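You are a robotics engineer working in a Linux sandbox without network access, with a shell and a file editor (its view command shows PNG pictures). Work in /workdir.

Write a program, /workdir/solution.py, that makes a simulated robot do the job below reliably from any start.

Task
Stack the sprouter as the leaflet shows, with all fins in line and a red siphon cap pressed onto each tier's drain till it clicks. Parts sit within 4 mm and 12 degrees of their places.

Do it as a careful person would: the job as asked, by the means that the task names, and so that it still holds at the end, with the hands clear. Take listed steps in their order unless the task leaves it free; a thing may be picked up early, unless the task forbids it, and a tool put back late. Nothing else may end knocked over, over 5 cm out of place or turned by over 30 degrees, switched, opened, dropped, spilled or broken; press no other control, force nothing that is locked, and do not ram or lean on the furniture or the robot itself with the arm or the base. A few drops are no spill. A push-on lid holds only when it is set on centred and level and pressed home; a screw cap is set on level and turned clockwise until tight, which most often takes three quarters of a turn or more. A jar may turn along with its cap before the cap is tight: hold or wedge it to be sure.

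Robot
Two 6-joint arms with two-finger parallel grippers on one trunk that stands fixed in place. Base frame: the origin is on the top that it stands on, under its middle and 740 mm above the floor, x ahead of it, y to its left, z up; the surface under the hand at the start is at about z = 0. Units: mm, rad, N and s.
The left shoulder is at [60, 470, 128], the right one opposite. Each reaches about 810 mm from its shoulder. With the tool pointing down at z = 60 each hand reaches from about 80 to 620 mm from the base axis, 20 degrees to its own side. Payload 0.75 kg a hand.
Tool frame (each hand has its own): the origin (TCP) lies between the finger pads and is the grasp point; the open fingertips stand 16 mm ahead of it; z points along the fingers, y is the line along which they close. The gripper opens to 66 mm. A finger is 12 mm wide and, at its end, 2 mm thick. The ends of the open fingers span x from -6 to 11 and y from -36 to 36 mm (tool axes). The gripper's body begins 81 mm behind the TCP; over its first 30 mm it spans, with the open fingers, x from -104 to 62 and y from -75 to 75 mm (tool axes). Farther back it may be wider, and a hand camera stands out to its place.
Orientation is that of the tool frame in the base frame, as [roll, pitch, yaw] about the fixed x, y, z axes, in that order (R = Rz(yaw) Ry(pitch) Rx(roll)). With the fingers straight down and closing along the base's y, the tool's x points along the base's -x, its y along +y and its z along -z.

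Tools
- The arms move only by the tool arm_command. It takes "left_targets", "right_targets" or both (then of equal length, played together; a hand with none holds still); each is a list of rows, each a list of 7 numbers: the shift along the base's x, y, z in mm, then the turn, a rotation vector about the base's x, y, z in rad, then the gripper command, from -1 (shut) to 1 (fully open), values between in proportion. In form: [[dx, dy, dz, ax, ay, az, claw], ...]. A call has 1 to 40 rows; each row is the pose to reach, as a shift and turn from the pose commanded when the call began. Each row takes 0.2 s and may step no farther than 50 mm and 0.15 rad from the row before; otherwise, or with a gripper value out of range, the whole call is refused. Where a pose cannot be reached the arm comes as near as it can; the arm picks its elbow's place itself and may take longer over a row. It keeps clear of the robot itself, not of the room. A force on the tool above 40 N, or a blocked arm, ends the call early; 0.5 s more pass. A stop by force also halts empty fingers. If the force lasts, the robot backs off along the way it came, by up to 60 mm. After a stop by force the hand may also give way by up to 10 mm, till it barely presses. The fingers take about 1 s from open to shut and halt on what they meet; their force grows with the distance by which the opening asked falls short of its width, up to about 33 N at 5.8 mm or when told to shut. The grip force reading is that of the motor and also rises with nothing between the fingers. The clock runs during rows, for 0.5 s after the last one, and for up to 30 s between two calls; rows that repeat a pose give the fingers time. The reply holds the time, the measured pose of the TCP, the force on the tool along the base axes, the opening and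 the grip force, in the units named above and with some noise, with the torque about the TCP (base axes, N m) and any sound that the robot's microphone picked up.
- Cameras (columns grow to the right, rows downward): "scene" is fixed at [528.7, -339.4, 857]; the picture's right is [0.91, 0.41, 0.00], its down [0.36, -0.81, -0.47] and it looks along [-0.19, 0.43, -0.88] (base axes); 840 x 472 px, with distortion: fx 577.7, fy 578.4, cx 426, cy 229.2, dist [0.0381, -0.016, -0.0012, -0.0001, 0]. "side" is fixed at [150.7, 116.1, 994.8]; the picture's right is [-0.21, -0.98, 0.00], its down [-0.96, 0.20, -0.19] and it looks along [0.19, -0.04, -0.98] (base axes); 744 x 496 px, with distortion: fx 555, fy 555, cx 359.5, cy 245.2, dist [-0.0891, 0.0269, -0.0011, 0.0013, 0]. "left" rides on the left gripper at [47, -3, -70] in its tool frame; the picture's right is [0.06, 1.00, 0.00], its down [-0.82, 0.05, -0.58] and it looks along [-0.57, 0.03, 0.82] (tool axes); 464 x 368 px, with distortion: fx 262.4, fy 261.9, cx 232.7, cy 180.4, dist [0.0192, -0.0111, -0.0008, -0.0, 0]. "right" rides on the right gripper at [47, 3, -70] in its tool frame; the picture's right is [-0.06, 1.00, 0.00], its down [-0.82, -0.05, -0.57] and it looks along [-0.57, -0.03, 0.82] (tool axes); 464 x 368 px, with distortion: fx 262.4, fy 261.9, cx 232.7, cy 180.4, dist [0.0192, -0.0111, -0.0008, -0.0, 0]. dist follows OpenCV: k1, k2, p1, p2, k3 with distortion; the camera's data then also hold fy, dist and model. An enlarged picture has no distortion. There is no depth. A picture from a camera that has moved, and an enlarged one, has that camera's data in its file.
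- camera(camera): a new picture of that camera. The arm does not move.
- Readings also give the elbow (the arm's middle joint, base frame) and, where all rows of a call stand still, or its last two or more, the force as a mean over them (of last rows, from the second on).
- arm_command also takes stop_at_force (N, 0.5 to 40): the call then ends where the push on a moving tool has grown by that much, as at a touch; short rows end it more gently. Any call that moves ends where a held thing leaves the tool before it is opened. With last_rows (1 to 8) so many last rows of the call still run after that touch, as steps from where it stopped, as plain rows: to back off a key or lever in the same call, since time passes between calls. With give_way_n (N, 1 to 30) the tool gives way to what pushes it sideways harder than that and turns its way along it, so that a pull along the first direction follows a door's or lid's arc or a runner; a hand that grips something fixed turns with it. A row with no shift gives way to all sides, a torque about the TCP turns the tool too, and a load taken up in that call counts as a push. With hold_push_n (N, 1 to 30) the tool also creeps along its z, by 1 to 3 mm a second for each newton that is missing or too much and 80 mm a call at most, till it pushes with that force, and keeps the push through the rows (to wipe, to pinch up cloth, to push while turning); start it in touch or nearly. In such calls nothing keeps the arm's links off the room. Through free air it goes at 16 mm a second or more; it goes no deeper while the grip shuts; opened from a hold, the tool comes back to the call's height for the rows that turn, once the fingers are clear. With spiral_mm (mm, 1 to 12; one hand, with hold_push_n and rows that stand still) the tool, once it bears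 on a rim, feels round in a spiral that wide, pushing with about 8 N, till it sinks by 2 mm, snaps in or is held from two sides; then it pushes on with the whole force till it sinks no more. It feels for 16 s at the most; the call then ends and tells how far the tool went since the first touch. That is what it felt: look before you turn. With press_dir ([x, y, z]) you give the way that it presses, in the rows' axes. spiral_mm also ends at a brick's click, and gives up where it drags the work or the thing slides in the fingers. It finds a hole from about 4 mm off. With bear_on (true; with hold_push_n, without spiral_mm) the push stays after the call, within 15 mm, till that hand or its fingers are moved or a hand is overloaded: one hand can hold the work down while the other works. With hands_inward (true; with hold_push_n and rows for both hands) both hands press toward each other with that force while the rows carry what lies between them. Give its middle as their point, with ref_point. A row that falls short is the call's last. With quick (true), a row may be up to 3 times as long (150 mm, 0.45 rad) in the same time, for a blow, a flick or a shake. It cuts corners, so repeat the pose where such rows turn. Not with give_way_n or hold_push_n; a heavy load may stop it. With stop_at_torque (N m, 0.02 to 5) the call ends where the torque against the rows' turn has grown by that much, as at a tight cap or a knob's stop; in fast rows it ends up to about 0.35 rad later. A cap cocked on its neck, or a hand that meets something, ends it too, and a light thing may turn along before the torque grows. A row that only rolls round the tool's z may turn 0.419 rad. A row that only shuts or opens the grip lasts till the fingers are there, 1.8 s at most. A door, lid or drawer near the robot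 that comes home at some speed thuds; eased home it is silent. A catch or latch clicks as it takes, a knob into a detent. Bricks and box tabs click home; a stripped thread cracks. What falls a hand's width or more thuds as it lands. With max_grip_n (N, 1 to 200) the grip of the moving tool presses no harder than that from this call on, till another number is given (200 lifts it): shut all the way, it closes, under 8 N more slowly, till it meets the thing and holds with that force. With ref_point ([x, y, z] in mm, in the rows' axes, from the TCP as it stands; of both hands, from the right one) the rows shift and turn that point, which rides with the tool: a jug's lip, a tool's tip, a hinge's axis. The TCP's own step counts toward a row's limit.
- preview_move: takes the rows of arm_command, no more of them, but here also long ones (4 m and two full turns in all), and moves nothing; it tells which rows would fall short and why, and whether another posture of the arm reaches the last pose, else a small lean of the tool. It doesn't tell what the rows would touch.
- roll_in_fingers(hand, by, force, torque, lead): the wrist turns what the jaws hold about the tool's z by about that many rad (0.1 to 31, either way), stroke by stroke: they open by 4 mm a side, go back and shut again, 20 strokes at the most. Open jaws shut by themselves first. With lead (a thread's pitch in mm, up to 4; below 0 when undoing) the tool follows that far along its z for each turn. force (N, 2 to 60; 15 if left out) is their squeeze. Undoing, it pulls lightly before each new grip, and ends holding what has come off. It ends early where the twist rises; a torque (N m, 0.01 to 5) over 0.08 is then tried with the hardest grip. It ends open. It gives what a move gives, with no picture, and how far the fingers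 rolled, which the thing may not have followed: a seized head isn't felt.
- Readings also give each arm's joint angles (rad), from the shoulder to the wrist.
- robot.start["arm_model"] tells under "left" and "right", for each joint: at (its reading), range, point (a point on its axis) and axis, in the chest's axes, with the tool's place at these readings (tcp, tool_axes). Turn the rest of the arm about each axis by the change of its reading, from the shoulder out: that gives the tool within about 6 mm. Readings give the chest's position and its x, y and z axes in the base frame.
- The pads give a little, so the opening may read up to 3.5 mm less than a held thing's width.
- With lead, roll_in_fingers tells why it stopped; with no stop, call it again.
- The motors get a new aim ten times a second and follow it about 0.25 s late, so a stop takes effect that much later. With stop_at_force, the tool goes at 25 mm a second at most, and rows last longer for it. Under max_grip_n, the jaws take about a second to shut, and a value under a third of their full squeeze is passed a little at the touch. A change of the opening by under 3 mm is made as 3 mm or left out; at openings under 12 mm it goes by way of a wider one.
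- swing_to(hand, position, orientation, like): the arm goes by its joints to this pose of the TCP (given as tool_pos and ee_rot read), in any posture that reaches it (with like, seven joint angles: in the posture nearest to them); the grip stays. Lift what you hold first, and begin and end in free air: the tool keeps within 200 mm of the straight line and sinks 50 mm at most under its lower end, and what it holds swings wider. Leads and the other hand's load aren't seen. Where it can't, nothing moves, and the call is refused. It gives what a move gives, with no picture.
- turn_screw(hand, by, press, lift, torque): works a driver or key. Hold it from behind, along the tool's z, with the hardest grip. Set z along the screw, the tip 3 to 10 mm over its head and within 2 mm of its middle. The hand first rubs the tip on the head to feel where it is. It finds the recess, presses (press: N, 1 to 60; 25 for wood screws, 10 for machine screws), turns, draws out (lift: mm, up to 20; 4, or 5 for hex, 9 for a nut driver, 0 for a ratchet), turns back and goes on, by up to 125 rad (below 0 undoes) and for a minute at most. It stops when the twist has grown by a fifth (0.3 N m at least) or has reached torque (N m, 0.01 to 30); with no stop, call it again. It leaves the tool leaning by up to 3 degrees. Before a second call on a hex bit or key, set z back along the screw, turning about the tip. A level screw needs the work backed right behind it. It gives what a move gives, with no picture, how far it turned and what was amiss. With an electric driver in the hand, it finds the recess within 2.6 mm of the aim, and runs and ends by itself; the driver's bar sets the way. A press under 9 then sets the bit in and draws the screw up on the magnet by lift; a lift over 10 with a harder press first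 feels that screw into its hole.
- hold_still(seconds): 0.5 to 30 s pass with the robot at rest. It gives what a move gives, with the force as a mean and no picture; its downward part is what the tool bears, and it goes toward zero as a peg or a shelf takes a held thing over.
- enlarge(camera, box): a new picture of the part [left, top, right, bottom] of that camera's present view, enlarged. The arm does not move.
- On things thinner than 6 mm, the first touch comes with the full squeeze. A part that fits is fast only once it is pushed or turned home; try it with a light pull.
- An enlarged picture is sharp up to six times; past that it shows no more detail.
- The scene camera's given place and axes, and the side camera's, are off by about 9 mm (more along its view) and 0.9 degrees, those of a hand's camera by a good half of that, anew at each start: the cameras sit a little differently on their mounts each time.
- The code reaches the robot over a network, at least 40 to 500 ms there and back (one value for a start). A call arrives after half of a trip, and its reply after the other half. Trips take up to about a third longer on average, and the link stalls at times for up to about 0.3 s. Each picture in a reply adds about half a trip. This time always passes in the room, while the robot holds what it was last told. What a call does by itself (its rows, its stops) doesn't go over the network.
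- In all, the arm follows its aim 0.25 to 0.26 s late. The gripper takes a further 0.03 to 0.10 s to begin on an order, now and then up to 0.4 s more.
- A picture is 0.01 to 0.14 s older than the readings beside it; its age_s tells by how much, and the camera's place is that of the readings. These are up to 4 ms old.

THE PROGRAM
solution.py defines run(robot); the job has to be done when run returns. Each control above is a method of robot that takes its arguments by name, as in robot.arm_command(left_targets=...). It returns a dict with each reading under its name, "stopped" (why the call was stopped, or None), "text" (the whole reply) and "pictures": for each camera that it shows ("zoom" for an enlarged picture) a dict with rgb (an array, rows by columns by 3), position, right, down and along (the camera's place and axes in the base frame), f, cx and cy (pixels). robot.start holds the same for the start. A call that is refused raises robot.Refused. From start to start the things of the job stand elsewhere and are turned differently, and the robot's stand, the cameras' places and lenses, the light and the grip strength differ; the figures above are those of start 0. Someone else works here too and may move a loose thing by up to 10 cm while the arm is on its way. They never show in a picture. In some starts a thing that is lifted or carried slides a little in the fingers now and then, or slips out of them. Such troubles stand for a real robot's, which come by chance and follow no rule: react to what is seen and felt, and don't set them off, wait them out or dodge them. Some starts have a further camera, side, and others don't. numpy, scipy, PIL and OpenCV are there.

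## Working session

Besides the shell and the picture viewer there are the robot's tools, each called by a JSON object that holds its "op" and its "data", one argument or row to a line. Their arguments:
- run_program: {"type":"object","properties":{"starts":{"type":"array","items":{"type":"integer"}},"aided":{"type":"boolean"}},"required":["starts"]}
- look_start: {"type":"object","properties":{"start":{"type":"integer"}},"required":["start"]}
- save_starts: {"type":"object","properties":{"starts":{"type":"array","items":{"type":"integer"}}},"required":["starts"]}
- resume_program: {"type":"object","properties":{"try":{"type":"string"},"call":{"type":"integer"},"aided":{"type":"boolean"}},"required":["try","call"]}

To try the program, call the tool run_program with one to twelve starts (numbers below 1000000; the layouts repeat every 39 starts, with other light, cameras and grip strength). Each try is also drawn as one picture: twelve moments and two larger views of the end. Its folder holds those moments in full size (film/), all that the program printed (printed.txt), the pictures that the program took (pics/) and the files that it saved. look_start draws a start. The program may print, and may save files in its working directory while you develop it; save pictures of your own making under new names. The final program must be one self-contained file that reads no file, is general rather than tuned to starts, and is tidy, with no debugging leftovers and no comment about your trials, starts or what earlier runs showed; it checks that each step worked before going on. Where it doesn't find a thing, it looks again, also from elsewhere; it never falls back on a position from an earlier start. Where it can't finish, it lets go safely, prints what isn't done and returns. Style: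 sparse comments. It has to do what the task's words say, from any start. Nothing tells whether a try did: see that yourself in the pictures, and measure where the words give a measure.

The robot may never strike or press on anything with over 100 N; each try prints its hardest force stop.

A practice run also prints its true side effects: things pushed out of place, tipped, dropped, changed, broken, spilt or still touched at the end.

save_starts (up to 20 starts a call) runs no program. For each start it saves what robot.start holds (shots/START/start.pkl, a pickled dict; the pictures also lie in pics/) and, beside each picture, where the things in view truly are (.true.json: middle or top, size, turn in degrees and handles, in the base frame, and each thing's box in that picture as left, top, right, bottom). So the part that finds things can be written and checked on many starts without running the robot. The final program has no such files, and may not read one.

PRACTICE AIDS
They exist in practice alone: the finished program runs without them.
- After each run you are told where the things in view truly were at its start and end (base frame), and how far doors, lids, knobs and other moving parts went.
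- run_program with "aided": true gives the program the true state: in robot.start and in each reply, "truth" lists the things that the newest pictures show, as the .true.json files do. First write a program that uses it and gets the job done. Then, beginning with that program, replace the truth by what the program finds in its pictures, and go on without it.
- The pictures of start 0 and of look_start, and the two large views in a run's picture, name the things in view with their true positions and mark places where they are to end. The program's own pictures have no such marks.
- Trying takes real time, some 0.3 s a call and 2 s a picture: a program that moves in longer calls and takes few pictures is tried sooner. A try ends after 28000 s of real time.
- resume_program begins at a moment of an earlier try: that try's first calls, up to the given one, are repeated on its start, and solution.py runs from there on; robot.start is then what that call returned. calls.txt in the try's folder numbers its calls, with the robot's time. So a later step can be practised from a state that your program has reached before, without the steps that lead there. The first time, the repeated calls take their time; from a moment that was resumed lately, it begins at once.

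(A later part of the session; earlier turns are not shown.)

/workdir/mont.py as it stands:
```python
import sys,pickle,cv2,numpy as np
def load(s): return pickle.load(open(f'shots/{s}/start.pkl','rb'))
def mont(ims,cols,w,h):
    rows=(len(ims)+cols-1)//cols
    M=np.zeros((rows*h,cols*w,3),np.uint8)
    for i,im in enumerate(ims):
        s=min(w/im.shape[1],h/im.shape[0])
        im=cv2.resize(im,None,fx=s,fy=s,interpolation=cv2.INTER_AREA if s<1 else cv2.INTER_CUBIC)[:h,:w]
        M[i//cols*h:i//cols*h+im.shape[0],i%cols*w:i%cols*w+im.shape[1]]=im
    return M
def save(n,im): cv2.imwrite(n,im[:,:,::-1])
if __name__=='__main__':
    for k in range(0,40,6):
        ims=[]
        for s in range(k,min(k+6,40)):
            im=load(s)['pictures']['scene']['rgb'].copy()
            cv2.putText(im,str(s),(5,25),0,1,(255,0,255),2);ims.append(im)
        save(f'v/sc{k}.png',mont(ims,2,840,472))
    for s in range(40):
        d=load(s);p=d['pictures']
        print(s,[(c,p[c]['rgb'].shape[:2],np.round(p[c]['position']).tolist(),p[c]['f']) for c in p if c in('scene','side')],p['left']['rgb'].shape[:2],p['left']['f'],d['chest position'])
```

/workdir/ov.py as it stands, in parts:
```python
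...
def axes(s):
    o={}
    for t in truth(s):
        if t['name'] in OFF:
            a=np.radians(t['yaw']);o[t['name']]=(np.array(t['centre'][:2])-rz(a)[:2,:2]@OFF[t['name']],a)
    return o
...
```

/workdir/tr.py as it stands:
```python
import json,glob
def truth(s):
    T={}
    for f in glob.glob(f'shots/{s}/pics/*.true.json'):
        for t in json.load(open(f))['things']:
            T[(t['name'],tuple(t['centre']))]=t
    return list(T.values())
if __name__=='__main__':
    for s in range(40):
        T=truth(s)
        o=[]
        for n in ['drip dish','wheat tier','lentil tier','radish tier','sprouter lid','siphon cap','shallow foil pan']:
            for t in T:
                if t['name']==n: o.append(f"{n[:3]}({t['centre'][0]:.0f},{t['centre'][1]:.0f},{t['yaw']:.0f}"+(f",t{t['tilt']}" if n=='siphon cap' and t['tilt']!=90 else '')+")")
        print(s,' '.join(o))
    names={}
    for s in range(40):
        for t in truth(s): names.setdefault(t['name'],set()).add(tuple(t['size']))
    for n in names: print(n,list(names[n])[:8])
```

View /workdir/v/a.png

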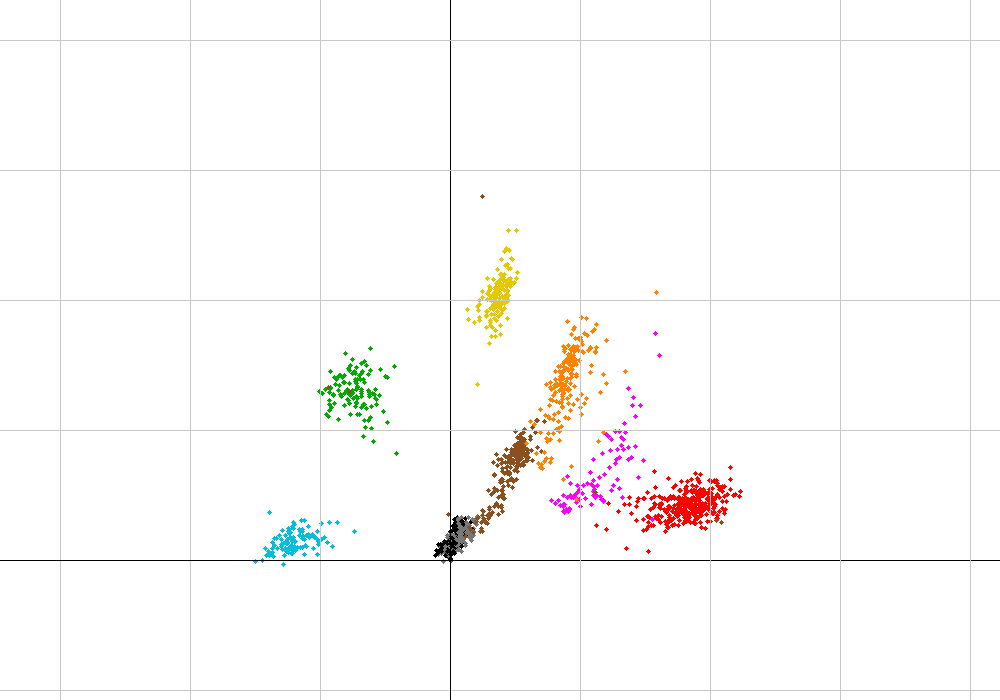

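```bash
cd /workdir; mkdir -p src
cat > src/p0_base.py <<'E'
"""Stacks the sprouter: dish, green tier, cap, yellow tier, cap, teal tier, cap, lid.

Lengths are in mm and angles in rad. The arms and cameras are first calibrated on the
parts themselves; every pose after that is measured again just before it is used.
"""
import itertools
import math

import cv2
import numpy as np
from scipy.optimize import least_squares
from scipy.spatial.transform import Rotation

DEG = math.pi / 180
UP = np.array([0.0, 0.0, 1.0])

# A part's frame has its origin under its axis and x toward the fin.
TIERS = ("green", "yellow", "teal")
RADIUS, WALL_RADIUS, FOOT_RADIUS, FOOT = 64.0, 62.5, 58.5, 6.0
HEIGHT = {"dish": 40.0, "green": 42.0, "yellow": 42.0, "teal": 42.0, "lid": 10.0}
FIN_END, FIN_HALF, FIN_LOW, FIN_HIGH = 86.0, 3.8, 15.0, 39.3
DRAIN_ANGLE = {"green": 180 * DEG, "yellow": -60 * DEG, "teal": 60 * DEG}
DRAIN_OFFSET, DRAIN_TOP, DRAIN_SEAT, TIER_FLOOR = 31.0, 18.0, 6.0, 4.0
KNOB_RADIUS, KNOB_TOP, VENT_RING = 10.0, 34.0, 38.0
# A cap's frame has its origin in its middle and z toward the closed end.
CAP_RADIUS, CAP_HALF = 9.0, 12.5
LEAFLET_HALF_WIDTH, LEAFLET_HALF_DEPTH, LEAFLET_HEIGHT = 210.0, 96.5, 265.0

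SHOULDER = {"left": np.array([60.0, 470.0, 128.0]), "right": np.array([60.0, -470.0, 128.0])}
UPPER_ARM, FOREARM, HAND, ELBOW_SET = 305.94, 300.0, 199.8, 0.1974
FULL_GAP, TIP = 66.0, 16.0


class Trouble(Exception):
    """A step went wrong in a way that a new attempt may mend."""


def rot_x(a):
    c, s = math.cos(a), math.sin(a)
    return np.array([[1, 0, 0], [0, c, -s], [0, s, c]])


def rot_y(a):
    c, s = math.cos(a), math.sin(a)
    return np.array([[c, 0, s], [0, 1, 0], [-s, 0, c]])


def rot_z(a):
    c, s = math.cos(a), math.sin(a)
    return np.array([[c, -s, 0], [s, c, 0], [0, 0, 1]])


def turn(vector):
    return cv2.Rodrigues(np.array(vector, float))[0]


def turn_vector(rot):
    return Rotation.from_matrix(rot).as_rotvec()


def norm(v):
    return np.linalg.norm(v, axis=-1)


def unit(v):
    return v / (norm(v)[..., None] + 1e-12)


def wrap(angle, period=2 * math.pi):
    return (angle + period / 2) % period - period / 2


def bearing(v):
    return math.atan2(v[1], v[0])


def ray(angle):
    return np.array([math.cos(angle), math.sin(angle), 0.0])


def circle(radius, z, count=72):
    a = np.arange(count) * 2 * math.pi / count
    return np.c_[radius * np.cos(a), radius * np.sin(a), np.full(count, z)]


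def grid(*ranges):
    return np.array(list(itertools.product(*ranges)), float)


class Pose:
    def __init__(self, pos=(0, 0, 0), rot=np.eye(3)):
        self.pos, self.rot = np.array(pos, float), np.array(rot, float)

    def __matmul__(self, other):
        return Pose(self.apply(other.pos), self.rot @ other.rot)

    def apply(self, points):
        return np.asarray(points) @ self.rot.T + self.pos

    def local(self, points):
        return (np.asarray(points) - self.pos) @ self.rot

    def inverse(self):
        return Pose(-self.pos @ self.rot, self.rot.T)

    def shifted(self, shift):
        return Pose(self.pos + shift, self.rot)

    def nudged(self, six):
        return Pose(self.pos + six[:3], turn(six[3:]) @ self.rot)

    @property
    def yaw(self):
        return bearing(self.rot[:, 0])

    @property
    def axis(self):
        return self.rot[:, 2]

    @property
    def tilt(self):
        return math.acos(np.clip(self.rot[2, 2], -1, 1))


def upright(pos, yaw=0.0):
    return Pose(pos, rot_z(yaw))


def tool_down(yaw, lean=0.0):
    """Tool pointing down with its camera looking toward yaw, its tip leaning that way."""
    return rot_z(yaw) @ rot_y(-lean) @ np.diag([-1.0, 1.0, -1.0])


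def links(hand, q):
    """Tool pose, elbow and wrist for six joint angles."""
    waist = rot_z(q[0])
    elbow = SHOULDER[hand] + waist @ rot_y(q[1] + ELBOW_SET)[:, 2] * UPPER_ARM
    forearm = waist @ rot_y(q[1] + q[2])
    wrist = elbow + forearm[:, 2] * FOREARM
    rot = forearm @ rot_z(q[3]) @ rot_y(q[4]) @ rot_z(q[5])
    return Pose(wrist + rot[:, 2] * HAND, rot), elbow, wrist


def forward(hand, q):
    return links(hand, q)[0]


def inverse(hand, pose):
    """Joint angles with the elbow up; out of reach, those of the stretched arm."""
    w = pose.pos - pose.axis * HAND - SHOULDER[hand]
    d = min(max(math.hypot(*w), 20.0), UPPER_ARM + FOREARM - 1e-6)
    waist, line = math.atan2(w[1], w[0]), math.atan2(math.hypot(w[0], w[1]), w[2])
    upper = line - math.acos((UPPER_ARM ** 2 + d * d - FOREARM ** 2) / (2 * UPPER_ARM * d))
    fore = line + math.acos((FOREARM ** 2 + d * d - UPPER_ARM ** 2) / (2 * FOREARM * d))
    m = (rot_z(waist) @ rot_y(fore)).T @ pose.rot
    return np.array([waist, upper - ELBOW_SET, fore - upper + ELBOW_SET, math.atan2(m[1, 2], m[0, 2]),
                     math.acos(min(max(m[2, 2], -1), 1)), math.atan2(m[2, 1], -m[2, 0])])


E
cat > src/p1_vision.py <<'E'
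# ---------------------------------------------------------------- pictures

def ramp(x, low, high):
    return np.clip((x - low) / (high - low), 0, 1)


def tint(rgb):
    """Log colour ratios and a little brightness: nearly blind to shadows."""
    log = np.log(rgb + 8)
    return np.stack([log[..., 0] - log[..., 1], log[..., 1] - log[..., 2], 0.3 * log.mean(-1)], -1)


def likeness(colour, rgb):
    t = tint(rgb)
    a, b, light = t[..., 0], t[..., 1], rgb.max(-1)
    if colour == "yellow":
        return ramp(b - 1.3 * a, 0.22, 0.42) * ramp(a, -0.18, -0.06) * ramp(b, 0.3, 0.5)
    if colour == "green":
        return ramp(-a, 0.04, 0.16) * ramp(b + 0.55 * a, 0.0, 0.14)
    if colour == "teal":
        return ramp(-a, 0.1, 0.25) * ramp(-b - 0.55 * a, -0.1, 0.02)
    if colour == "red":
        return ramp(a - b, 0.12, 0.42) * ramp(a, 0.3, 0.55)
    if colour == "white":
        return ramp(-np.abs(a - 0.03), -0.2, -0.12) * ramp(-b, -0.4, -0.26) * ramp(light, 70, 110)
    return ramp(-light, -125, -85) * ramp(-np.hypot(a, b), -0.65, -0.4)


def finger_shape(side, gap, length):
    corners = [(x * (6 + slope * back), side * (gap / 2 + y), TIP - back)
               for back in (0, length) for x, slope in ((1, FINGER[0]), (-1, FINGER[1]))
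               for y in (FINGER[2] * back, 2 + FINGER[3] * back)]
    return np.array(corners)


FINGER = [0.27, 0.27, 0.07, 0.33]


class View:
    """A picture, its camera's pose and the pixels that the fingers hide."""

    def __init__(self, picture, pose):
        self.pose = pose
        self.rgb = cv2.GaussianBlur(picture["rgb"].astype(np.float32), (0, 0), 0.7)
        self.focal = np.array([picture["f"], picture.get("fy", picture["f"])])
        self.centre = np.array([picture["cx"], picture["cy"]])
        self.dist = picture.get("dist")
        self.open = np.zeros(self.rgb.shape[:2], np.float32)
        self.open[3:-3, 3:-3] = 1

    def project(self, points, pose=None):
        p = (pose or self.pose).local(points)
        depth = np.maximum(p[..., 2], 1.0)
        x, y = np.clip(p[..., 0] / depth, -20, 20), np.clip(p[..., 1] / depth, -20, 20)
        if self.dist is not None:
            k1, k2, p1, p2 = self.dist[:4]
            r2 = np.minimum(x * x + y * y, 1.6)
            gain = 1 + k1 * r2 + k2 * r2 * r2
            x, y = (x * gain + 2 * p1 * x * y + p2 * (r2 + 2 * x * x),
                    y * gain + 2 * p2 * x * y + p1 * (r2 + 2 * y * y))
        return np.stack([x, y], -1) * self.focal + self.centre

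    def onto_level(self, pixel, z):
        """The point at height z that shows at this pixel."""
        aim = np.array(pixel, float)
        for _ in range(3):
            way = self.pose.rot @ np.r_[(aim - self.centre) / self.focal, 1]
            aim += pixel - self.project(self.pose.pos + 500 * way)
        return self.pose.pos + way * (z - self.pose.pos[2]) / min(way[2], -1e-3)

    def scale(self, point):
        """Pixels per mm at this point."""
        return self.focal[0] / max(self.pose.local(point)[2], 1.0)

    def sample(self, pixels, image=None):
        image = self.rgb if image is None else image
        flat = pixels.reshape(-1, 2).astype(np.float32)
        padded = np.resize(flat, (len(flat) // 1024 + 1, 1024, 2))
        values = cv2.remap(image, padded, None, cv2.INTER_LINEAR).reshape(-1, *image.shape[2:])
        return values[:len(flat)].reshape(pixels.shape[:-1] + image.shape[2:])

    def shows(self, pixels):
        return self.sample(pixels, self.open) > 0.99

    def cover(self, points):
        mask = np.zeros(self.open.shape, np.uint8)
        cv2.fillConvexPoly(mask, cv2.convexHull(np.round(self.project(points)).astype(np.int32)), 1)
        return mask

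    def hide(self, points, margin=3):
        self.open[cv2.dilate(self.cover(points), np.ones((2 * margin + 1,) * 2, np.uint8)) > 0] = 0


def given_pose(picture):
    u, _, v = np.linalg.svd(np.c_[picture["right"], picture["down"], picture["along"]])
    return Pose(picture["position"], u @ v)


# ---------------------------------------------------------------- fitting shapes to edges

def body_shape(name):
    if name == "dish":
        return np.r_[circle(RADIUS, 1.5), circle(RADIUS, HEIGHT[name])]
    low = 7.5 if name == "lid" else FOOT
    return np.r_[circle(FOOT_RADIUS, 0), circle(RADIUS, low), circle(RADIUS, HEIGHT[name])]


def colour_of(name):
    return "white" if name in ("dish", "lid") else name


FIN_SHAPE = grid((RADIUS - 1, FIN_END - 0.4), (0.3 - FIN_HALF, FIN_HALF - 0.3), (FIN_LOW, FIN_HIGH))
KNOB_SHAPE = np.r_[circle(KNOB_RADIUS, 10, 24), circle(KNOB_RADIUS, KNOB_TOP - 2, 24),
                   circle(KNOB_RADIUS - 2, KNOB_TOP, 24)]
CAP_SHAPE = np.r_[circle(CAP_RADIUS - 0.1, -CAP_HALF, 36), circle(CAP_RADIUS - 0.1, CAP_HALF - 3, 36),
                  circle(CAP_RADIUS - 2.6, CAP_HALF, 36)]


def shapes_of(name, whole=True):
    """The convex pieces of a thing, each with its colour."""
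    if name == "cap":
        return [(CAP_SHAPE, "red")]
    extra = (KNOB_SHAPE, "green") if name == "lid" else (FIN_SHAPE, colour_of(name))
    return [(body_shape(name), colour_of(name))] + [extra] * whole


def silhouette(view, shape, pose, count):
    """Evenly spaced points of a convex shape's outline, their pixels and outward normals."""
    flat = view.project(pose.apply(shape))
    order = cv2.convexHull(flat.astype(np.float32), returnPoints=False)[:, 0]
    after = np.roll(order, -1)
    sides = flat[after] - flat[order]
    run = np.r_[0, np.cumsum(norm(sides))]
    at = (np.arange(count) + 0.5) * run[-1] / count
    k = np.clip(np.searchsorted(run, at) - 1, 0, len(order) - 1)
    share = ((at - run[k]) / (run[k + 1] - run[k] + 1e-9))[:, None]
    points = shape[order[k]] * (1 - share) + shape[after[k]] * share
    return points, view.project(pose.apply(points)), unit(sides[k][:, ::-1] * [1, -1])


def outline(view, shapes, pose, count):
    """The visible outline of a thing: (points, pixels, normals, colour) for each piece."""
    hulls = [cv2.convexHull(view.project(pose.apply(shape)).astype(np.float32)) for shape, _ in shapes]
    pieces = []
    for i, (shape, colour) in enumerate(shapes):
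        points, pixels, normals = silhouette(view, shape, pose, count if i == 0 else count // 2)
        keep = view.shows(pixels)
        for hull, (_, other) in zip(hulls[:i] + hulls[i + 1:], shapes[:i] + shapes[i + 1:]):
            if i == 0 or other == colour:
                keep &= [cv2.pointPolygonTest(hull, (float(u), float(v)), True) < -2 for u, v in pixels]
        pieces.append((points[keep], pixels[keep], normals[keep], colour))
    return pieces


def find_edges(view, pixels, normals, colour, reach):
    """Where along each normal the colour ends, and whether there is such an edge."""
    steps = np.arange(-round(reach) - 3, round(reach) + 3.1, 0.5)
    along = pixels[:, None] + steps[None, :, None] * normals[:, None]
    rgb = view.sample(along)
    t, like = tint(rgb), likeness(colour, rgb)
    contrast = norm(t[:, 8:-4] - t[:, 4:-8])
    inside, outside = np.maximum(like[:, 1:-11], like[:, 3:-9]), like[:, 10:-2]
    score = np.minimum(contrast, 0.25 + 0.25 * contrast) * (0.15 + inside) * (1.2 - 0.8 * outside)
    score *= view.shows(along[:, 6:-6])
    best = score.argmax(1)
    rows = np.arange(len(best))
    step = rgb[rows, best + 10] - rgb[rows, best + 2]
    slope = np.maximum(((rgb[:, 2:] - rgb[:, :-2]) * step[:, None]).sum(2), 0) ** 2
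    slope *= np.abs(np.arange(slope.shape[1]) - (best + 5)[:, None]) <= 3
    shift = (slope * steps[1:-1]).sum(1) / (slope.sum(1) + 1e-9)
    found = (score[rows, best] > 0.025) & (best > 0) & (best < score.shape[1] - 1)
    return pixels + shift[:, None] * normals, found


class Edges:
    """Edge pixels that were matched to points on a thing's outline."""

    def __init__(self, view, shapes, pose, reach, count=120):
        rows, self.sought, self.full = [np.zeros((0, 7))], 0, count
        for points, pixels, normals, colour in outline(view, shapes, pose, count):
            if len(points):
                edge, found = find_edges(view, pixels, normals, colour, reach)
                rows.append(np.c_[points, edge, normals][found])
                self.sought += len(points)
        self.view, self.rows = view, np.vstack(rows)

    def misfit(self, pose, camera=None):
        pixels = self.view.project(pose.apply(self.rows[:, :3]), camera)
        return ((pixels - self.rows[:, 3:5]) * self.rows[:, 5:]).sum(1)

    def agreement(self, pose, camera=None, within=1.0):
        """The share of the visible outline that lies on an edge."""
        if self.sought < 0.15 * self.full:
            return 0.0
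        return (np.abs(self.misfit(pose, camera)) < within).sum() / self.sought


def solve(misfit, spread, softness, start=None):
    """Robust least squares in pixels, each unknown held to zero by its spread."""
    spread = np.array(spread, float)
    x = np.zeros(len(spread)) if start is None else start / spread
    for _ in range(6):
        r = misfit(x * spread)
        jac = np.array([(misfit((x + 1e-3 * e) * spread) - r) * 1e3 for e in np.eye(len(x))]).T
        weighted = jac.T / (1 + (r / softness) ** 2) / max(softness, 0.6) ** 2
        step = np.linalg.solve(weighted @ jac + np.eye(len(x)), -weighted @ r - x)
        x += step
        if np.abs(step).max() < 2e-3:
            break
    return x * spread


def fit_pose(view, shapes, guess, spread, reach):
    """Refines a pose; spread says how far it may shift and turn along the guess's axes."""
    def placed(x):
        return guess @ Pose(x[:3], turn(x[3:]))

    x = np.zeros(6)
    for pixels in (reach, reach, max(reach / 2, 3), max(reach / 4, 2), 2, 2):
        edges = Edges(view, shapes, placed(x), pixels)
        if len(edges.rows) < 12:
            return guess, 0.0
        x = solve(lambda y: edges.misfit(placed(y)), spread, 0.2 * pixels, x)
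    return placed(x), edges.agreement(placed(x), within=max(1.0, 0.25 * view.scale(guess.pos)))


# ---------------------------------------------------------------- finding things

def body_scores(view, name, centres):
    """How well a part's body would match the picture at each of these places."""
    colour, top = colour_of(name), HEIGHT[name]
    low = 7.5 if name == "lid" else 3.0
    spokes = circle(1, 0, 32)
    facing = (view.pose.pos - centres) @ spokes.T > RADIUS
    rim = centres[:, None] + RADIUS * spokes + np.where(facing, low, top)[..., None] * UP
    pixels = view.project(rim)
    outward = unit(view.project(rim + spokes) - pixels)
    span = np.maximum(3.5 * view.focal[0] / norm(rim - view.pose.pos), 2.0)[..., None] * outward
    inner, outer = view.sample(pixels - span), view.sample(pixels + span)
    seen = view.shows(pixels - span) & view.shows(pixels + span)
    match = (ramp(norm(tint(inner) - tint(outer)), 0.03, 0.16) * likeness(colour, inner)
             * (1 - 0.5 * likeness(colour, outer)))
    score = (match * seen).sum(1) / np.maximum(seen.sum(1), 20)
    if colour == "white":
        middle = view.project(centres[:, None] + np.r_[circle(5, 26, 4), [[0, 0, 30]]])
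        knob = likeness("green", view.sample(middle)).max(1)
        plate = likeness("white", view.sample(view.project(centres[:, None] + circle(50, top, 8)))).mean(1)
        score *= (0.3 + 0.7 * (knob if name == "lid" else 1 - knob)) * (0.4 + 0.6 * plate)
    return score


def find_body(view, name, middle, half_size, z=0.0):
    """The best place for a part within a box, refined on its edges, and how well it fits."""
    centres = grid(*(np.arange(m - h, m + h + 1, 3.0) for m, h in zip(middle[:2], half_size)), [z])
    probes = view.project(centres[:, None] + circle(WALL_RADIUS - 1, HEIGHT[name], 6))
    centres = centres[(likeness(colour_of(name), view.sample(probes)) > 0.3).sum(1) >= 2]
    if not len(centres):
        return None, 0.0
    scores = np.concatenate([body_scores(view, name, c) for c in np.array_split(centres, len(centres) // 4000 + 1)])
    if scores.max() < 0.3:
        return None, 0.0
    guess = upright(centres[scores.argmax()])
    pose, agreement = fit_pose(view, shapes_of(name, False), guess, [5, 5, 3, 0.01, 0.01, 1e-6],
                               max(4.0, 5 * view.scale(guess.pos)))
    return pose, min(agreement, 1.6 * scores.max())


def find_fin(view, name, pose):
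    """The pose turned about its axis so that the fin matches, or None."""
    colour, shapes = colour_of(name), shapes_of(name)
    span = max(1.5, 1.5 * view.scale(pose.pos))
    body = cv2.dilate(view.cover(pose.apply(shapes[0][0])), np.ones((5, 5), np.uint8)).astype(np.float32)
    scores = []
    for yaw in np.arange(0, 360, 1.5) * DEG:
        _, pixels, normals = silhouette(view, FIN_SHAPE, pose @ upright([0, 0, 0], yaw), 40)
        seen = view.shows(pixels) & (view.sample(pixels, body) < 0.01)
        inner, outer = view.sample(pixels - span * normals), view.sample(pixels + span * normals)
        match = (ramp(norm(tint(inner) - tint(outer)), 0.03, 0.16) * likeness(colour, inner)
                 * (1 - 0.5 * likeness(colour, outer)))
        scores.append((match * seen).sum() / max(seen.sum(), 12))
    if max(scores) < 0.38:
        return None
    return pose @ upright([0, 0, 0], np.argmax(scores) * 1.5 * DEG)


def find_vents(view, pose):
    """The lid's pose turned so that its ring of eight vents matches."""
    angles = np.arange(-22, 23) * DEG
    rings = [pose.apply(circle(VENT_RING, HEIGHT["lid"], 8) @ rot_z(a).T) for a in angles]
    light = view.sample(view.project(np.array(rings))).sum(-1)
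    return pose @ upright([0, 0, 0], angles[(light / np.median(light + 1, 0)).sum(1).argmin()])


def red_spots(view, z=CAP_RADIUS):
    """Places at this height where a red blob of a cap's size shows, the reddest first."""
    mask = ((likeness("red", view.rgb) > 0.5) & (view.open > 0)).astype(np.uint8)
    mask = cv2.morphologyEx(mask, cv2.MORPH_CLOSE, np.ones((3, 3), np.uint8))
    spots = []
    for contour in cv2.findContours(mask, cv2.RETR_EXTERNAL, cv2.CHAIN_APPROX_SIMPLE)[0]:
        moments = cv2.moments(cv2.convexHull(contour))
        if moments["m00"] < 12:
            continue
        pixel = np.array([moments["m10"], moments["m01"]]) / moments["m00"]
        spot = view.onto_level(pixel, z)
        slant = view.pose.local(spot)[2] / norm(spot - view.pose.pos)
        area = moments["m00"] * slant / view.scale(spot) ** 2
        t = tint(view.sample(pixel + grid((-1, 0, 1), (-1, 0, 1)) * math.sqrt(moments["m00"]) / 4))
        redness = np.percentile(t[:, 0] - t[:, 1], 75)
        if 130 < area < 720 and redness > 0.4:
            spots.append((redness, spot))
    return [spot for _, spot in sorted(spots, key=lambda s: -s[0])]


def lying_cap(pos, heading):
    """A cap on its side with its closed end toward heading; its x points down."""
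    return Pose(pos, rot_z(heading) @ rot_y(math.pi / 2))


def fit_cap(view, near, floor):
    """Tries a cap lying in all directions and standing on either end; best pose and its fit."""
    spots = [s for s in red_spots(view, floor + CAP_RADIUS) if norm((s - near)[:2]) < 30]
    if not spots:
        return None, 0.0
    spot = min(spots, key=lambda s: norm(s - near))
    high = view.onto_level(view.project(spot), floor + CAP_HALF)
    guesses = [(lying_cap(spot, h * 30 * DEG), [1.5, 4, 4, 0.4, 0.01, 1e-6]) for h in range(12)]
    guesses += [(Pose(high, rot_x(a)), [4, 4, 1.5, 0.01, 0.01, 1e-6]) for a in (0, math.pi)]
    best = (math.inf, None, 0.0)
    for guess, spread in guesses:
        pose, agreement = fit_pose(view, shapes_of("cap"), guess, spread, 3.5 * view.scale(spot))
        edges = Edges(view, shapes_of("cap"), pose, max(3.0, 2 * view.scale(spot)))
        misses = np.minimum(np.abs(edges.misfit(pose)) / view.scale(spot), 1.0)
        cost = (misses.sum() + edges.sought - len(misses)) / max(edges.sought, 1)
        cost += 0.01 * abs(pose.pos[2] - guess.pos[2])
        if agreement > 0 and cost < best[0]:
            best = (cost, pose, agreement)
    return best[1:]


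def find_leaflet(views):
    """Pose of the standing leaflet, with x pointing away from its printed face."""
    w, d, h = LEAFLET_HALF_WIDTH, LEAFLET_HALF_DEPTH, LEAFLET_HEIGHT
    slope = unit(np.array([d, 0, h]))
    border = [([-d, y, 0], -slope) for y in np.linspace(-w + 15, w - 15, 10)]
    border += [([0, y, h], slope) for y in np.linspace(-w + 15, w - 15, 6)]
    border += [([-d + d * t, side * w, h * t], [0, side, 0]) for t in np.linspace(0.05, 0.9, 8) for side in (-1, 1)]
    points, outward = (np.array(column, float) for column in zip(*border))
    whites = [likeness("white", view.rgb) for view in views]

    def best_of(places, span):
        total = np.zeros(len(places))
        for yaw in np.unique(places[:, 2]):
            rows = places[:, 2] == yaw
            origins = (places[rows] * [1, 1, 0])[:, None]
            for view, white in zip(views, whites):
                inner, outer = (view.project(origins + (points + s * outward) @ rot_z(yaw).T) for s in (-span, span))
                step = view.sample(inner, white) - view.sample(outer, white)
                total[rows] += (step * view.shows(inner) * view.shows(outer)).sum(1)
        return places[total.argmax()], total.max()

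    (x, y, yaw), _ = best_of(grid(range(500, 820, 14), range(-300, 500, 14), np.arange(-30, 31, 6) * DEG), 12)
    (x, y, yaw), score = best_of(grid(x + np.arange(-15, 16, 3), y + np.arange(-15, 16, 3),
                                      yaw + np.arange(-4, 5) * DEG), 5)
    return upright([x, y, 0], yaw) if score > 8 else None


E
cat > lib.py <<'E'
import glob,pickle,time,json,sys
for _f in sorted(glob.glob('/workdir/src/p[0-9]*.py')): exec(compile(open(_f).read(),_f,'exec'))
from mont import load,mont,save
from tr import truth
np.set_printoptions(precision=2,suppress=True,linewidth=170)
NAME={'drip dish':('dish',(0,-11),-90),'wheat tier':('green',(0,-11),-90),'lentil tier':('yellow',(-6.5,0),150),'radish tier':('teal',(6.5,0),30),'sprouter lid':('lid',(0,0),0)}
def true_parts(T):
    o={}
    for t in T:
        if t['name'] in NAME:
            n,off,fin=NAME[t['name']];a=t['yaw']*DEG
            o[n]=upright(np.r_[t['centre'][:2],t['foot_top_z'][0]]-rot_z(a)@np.r_[off,0],a+fin*DEG)
    return o
def draw(view,things,scale=1):
    im=cv2.resize(np.clip(view.rgb*(.6+.4*view.open[...,None]),0,255).astype(np.uint8),None,fx=scale,fy=scale)
    for shapes,pose in things:
        for pts,pix,nr,c in outline(view,shapes,pose,90):
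            for u,v in pix: cv2.circle(im,(int(round((u+.5)*scale-.5)),int(round((v+.5)*scale-.5))),1,(255,0,255) if c!='red' else (0,255,255),-1)
    return im
E
cat > t1.py <<'E'
from lib import *
bad=0;t0=time.time()
for s in range(40):
    d=load(s);T=truth(s);P=true_parts(T);caps=[np.array(t['centre']) for t in T if t['name']=='siphon cap']
    for cam in('scene','side'):
        p=d['pictures'][cam];v=View(p,given_pose(p));o=[]
        for n in HEIGHT:
            pose,q=find_body(v,n,[350,130],[300,420])
            if pose is None:o.append(f'{n}:none');continue
            e=norm((pose.pos-P[n].pos)[:2])
            if e>50 or q<.5:o.append(f'{n}:e{e:.0f},q{q:.2f}')
        sp=[x for x in red_spots(v) if 50<x[0]<650 and -290<x[1]<550]
        ok=[min(norm((x-c)[:2]) for c in caps)<45 for x in sp]
        print(s,cam[:2],' '.join(o),'caps',''.join('Y' if k else 'n' for k in ok),end=' | ')
    L=find_leaflet([View(p,given_pose(p)) for c,p in d['pictures'].items() if c=='scene'])
    print('leaf',None if L is None else (L.pos[:2],round(L.yaw/DEG)))
print(time.time()-t0)
E
python3 t1.py
```

```text
0 sc  caps YYY | 0 si  caps YYY | leaf (array([665., 106.]), 0)
1 sc lid:none caps YYY | 1 si dish:e138,q0.40 caps YYY | leaf (array([665., 100.]), 0)
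2 sc  caps YYY | 2 si dish:e233,q0.43 green:none caps YY | leaf None
3 sc green:e1,q0.48 yellow:e5,q0.43 lid:e274,q0.19 caps YYY | 3 si green:e5,q0.45 caps YY | leaf (array([665.,  83.]), -2)
4 sc  caps YYY | 4 si  caps YYY | leaf (array([651., 134.]), -1)
5 sc  caps YYY | 5 si green:none caps YYY | leaf (array([643.,  92.]), -10)
6 sc yellow:e21,q0.38 caps YYY | 6 si green:none caps YYY | leaf (array([688.,  92.]), -1)
7 sc  caps YYY | 7 si dish:e431,q0.56 caps YYY | leaf (array([648., 128.]), 1)
8 sc dish:e389,q0.47 green:e10,q0.44 lid:none caps YYY | 8 si yellow:e15,q0.33 caps YYY | leaf (array([710.,  75.]), 0)
9 sc dish:e146,q0.35 green:none caps nYnn | 9 si dish:e408,q0.32 caps YYY | leaf (array([663., 143.]), 4)
10 sc dish:e186,q0.37 caps YYY | 10 si  caps YY | leaf (array([677., 114.]), 0)
11 sc  caps YYYn | 11 si teal:e37,q0.49 caps YYY | leaf (array([751., 115.]), -1)
12 sc yellow:e7,q0.48 lid:e236,q0.33 caps YYY | 12 si green:e12,q0.45 caps YYY | leaf (array([665.,  86.]), 0)
13 sc yellow:e7,q0.35 caps YYY | 13 si  caps YYY | leaf (array([665., 131.]), 0)
14 sc yellow:e12,q0.42 caps YYY | 14 si yellow:e358,q0.67 teal:e19,q0.42 caps YYYn | leaf (array([668.,  83.]), 0)
15 sc  caps YYY | 15 si dish:e389,q0.17 yellow:e437,q0.49 caps YY | leaf (array([724.,  36.]), 0)
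16 sc lid:e13,q0.47 caps YY | 16 si yellow:e1,q0.38 teal:e5,q0.29 caps YYY | leaf (array([660.,  81.]), 0)
17 sc yellow:e11,q0.49 caps YYY | 17 si dish:e33,q0.43 caps YYY | leaf (array([682.,  41.]), -4)
18 sc  caps YYY | 18 si yellow:e4,q0.34 caps YYYn | leaf (array([659., 119.]), 0)
19 sc  caps YYY | 19 si green:e13,q0.43 yellow:e25,q0.34 caps YY | leaf None
20 sc  caps YYY | 20 si yellow:none caps YYY | leaf (array([735., 162.]), 24)
21 sc yellow:e43,q0.43 teal:none lid:none caps Ynn | 21 si yellow:e10,q0.49 lid:none caps YY | leaf (array([794.,  39.]), 1)
22 sc  caps YYY | 22 si dish:e171,q0.50 yellow:e5,q0.39 teal:e3,q0.42 caps YYYn | leaf None
23 sc teal:none caps YYYn | 23 si green:none caps YYY | leaf (array([668., 103.]), 1)
24 sc  caps YYY | 24 si dish:e350,q0.23 caps YYY | leaf (array([662.,  80.]), -2)
25 sc  caps YYY | 25 si dish:e203,q0.33 yellow:e28,q0.37 teal:none caps YYY | leaf None
26 sc  caps YYY | 26 si yellow:e7,q0.37 lid:none caps YYY | leaf None
27 sc  caps YYY | 27 si  caps YYY | leaf (array([674., 112.]), -1)
28 sc yellow:e397,q0.50 caps YYY | 28 si dish:e191,q0.43 teal:none caps YYYn | leaf (array([676.,  95.]), -1)
29 sc  caps YYY | 29 si  caps YYY | leaf (array([665., 103.]), -1)
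30 sc lid:e15,q0.42 caps YYY | 30 si  caps YYY | leaf (array([667., 150.]), 3)
31 sc  caps YYY | 31 si yellow:e26,q0.41 lid:none caps YY | leaf (array([679., 101.]), 0)
32 sc teal:e34,q0.42 lid:e41,q0.44 caps YYnn | 32 si  caps YYY | leaf (array([632.,  80.]), -1)
33 sc  caps YYY | 33 si yellow:e2,q0.42 lid:none caps YYYn | leaf (array([682.,  75.]), -1)
34 sc green:e50,q0.47 caps nYn | 34 si  caps YYY | leaf (array([713.,  92.]), 1)
35 sc dish:e451,q0.18 caps YnY | 35 si  caps YYY | leaf (array([727.,  16.]), -1)
36 sc yellow:e21,q0.44 lid:e269,q0.26 caps YYY | 36 si  caps YYY | leaf (array([679.,  97.]), 0)
37 sc lid:none caps YY | 37 si dish:e30,q0.45 caps YYY | leaf (array([674., 103.]), 0)
38 sc  caps Y | 38 si  caps YYY | leaf (array([681.,  64.]), -2)
39 sc green:e15,q0.44 caps YYY | 39 si lid:e269,q0.32 caps YYY | leaf (array([662., 106.]), -1)
142.9298176765442
```

```bash
cd /workdir; ls; wc -l src/*
```

```text
cal.pkl
cam.py
col.py
dev.py
e1.py
e2.py
e3.py
e4.py
e5.py
err0.py
err1.py
fit0.py
geo.pkl
geo0.py
geo1.py
geo2.py
jgo.py
kin.py
lib.py
mont.py
ov.py
pics
runs
shots
solution.py
src
start0
t1.py
tr.py
v
zs.py
  159 src/p0_base.py
  366 src/p1_vision.py
  525 total
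```

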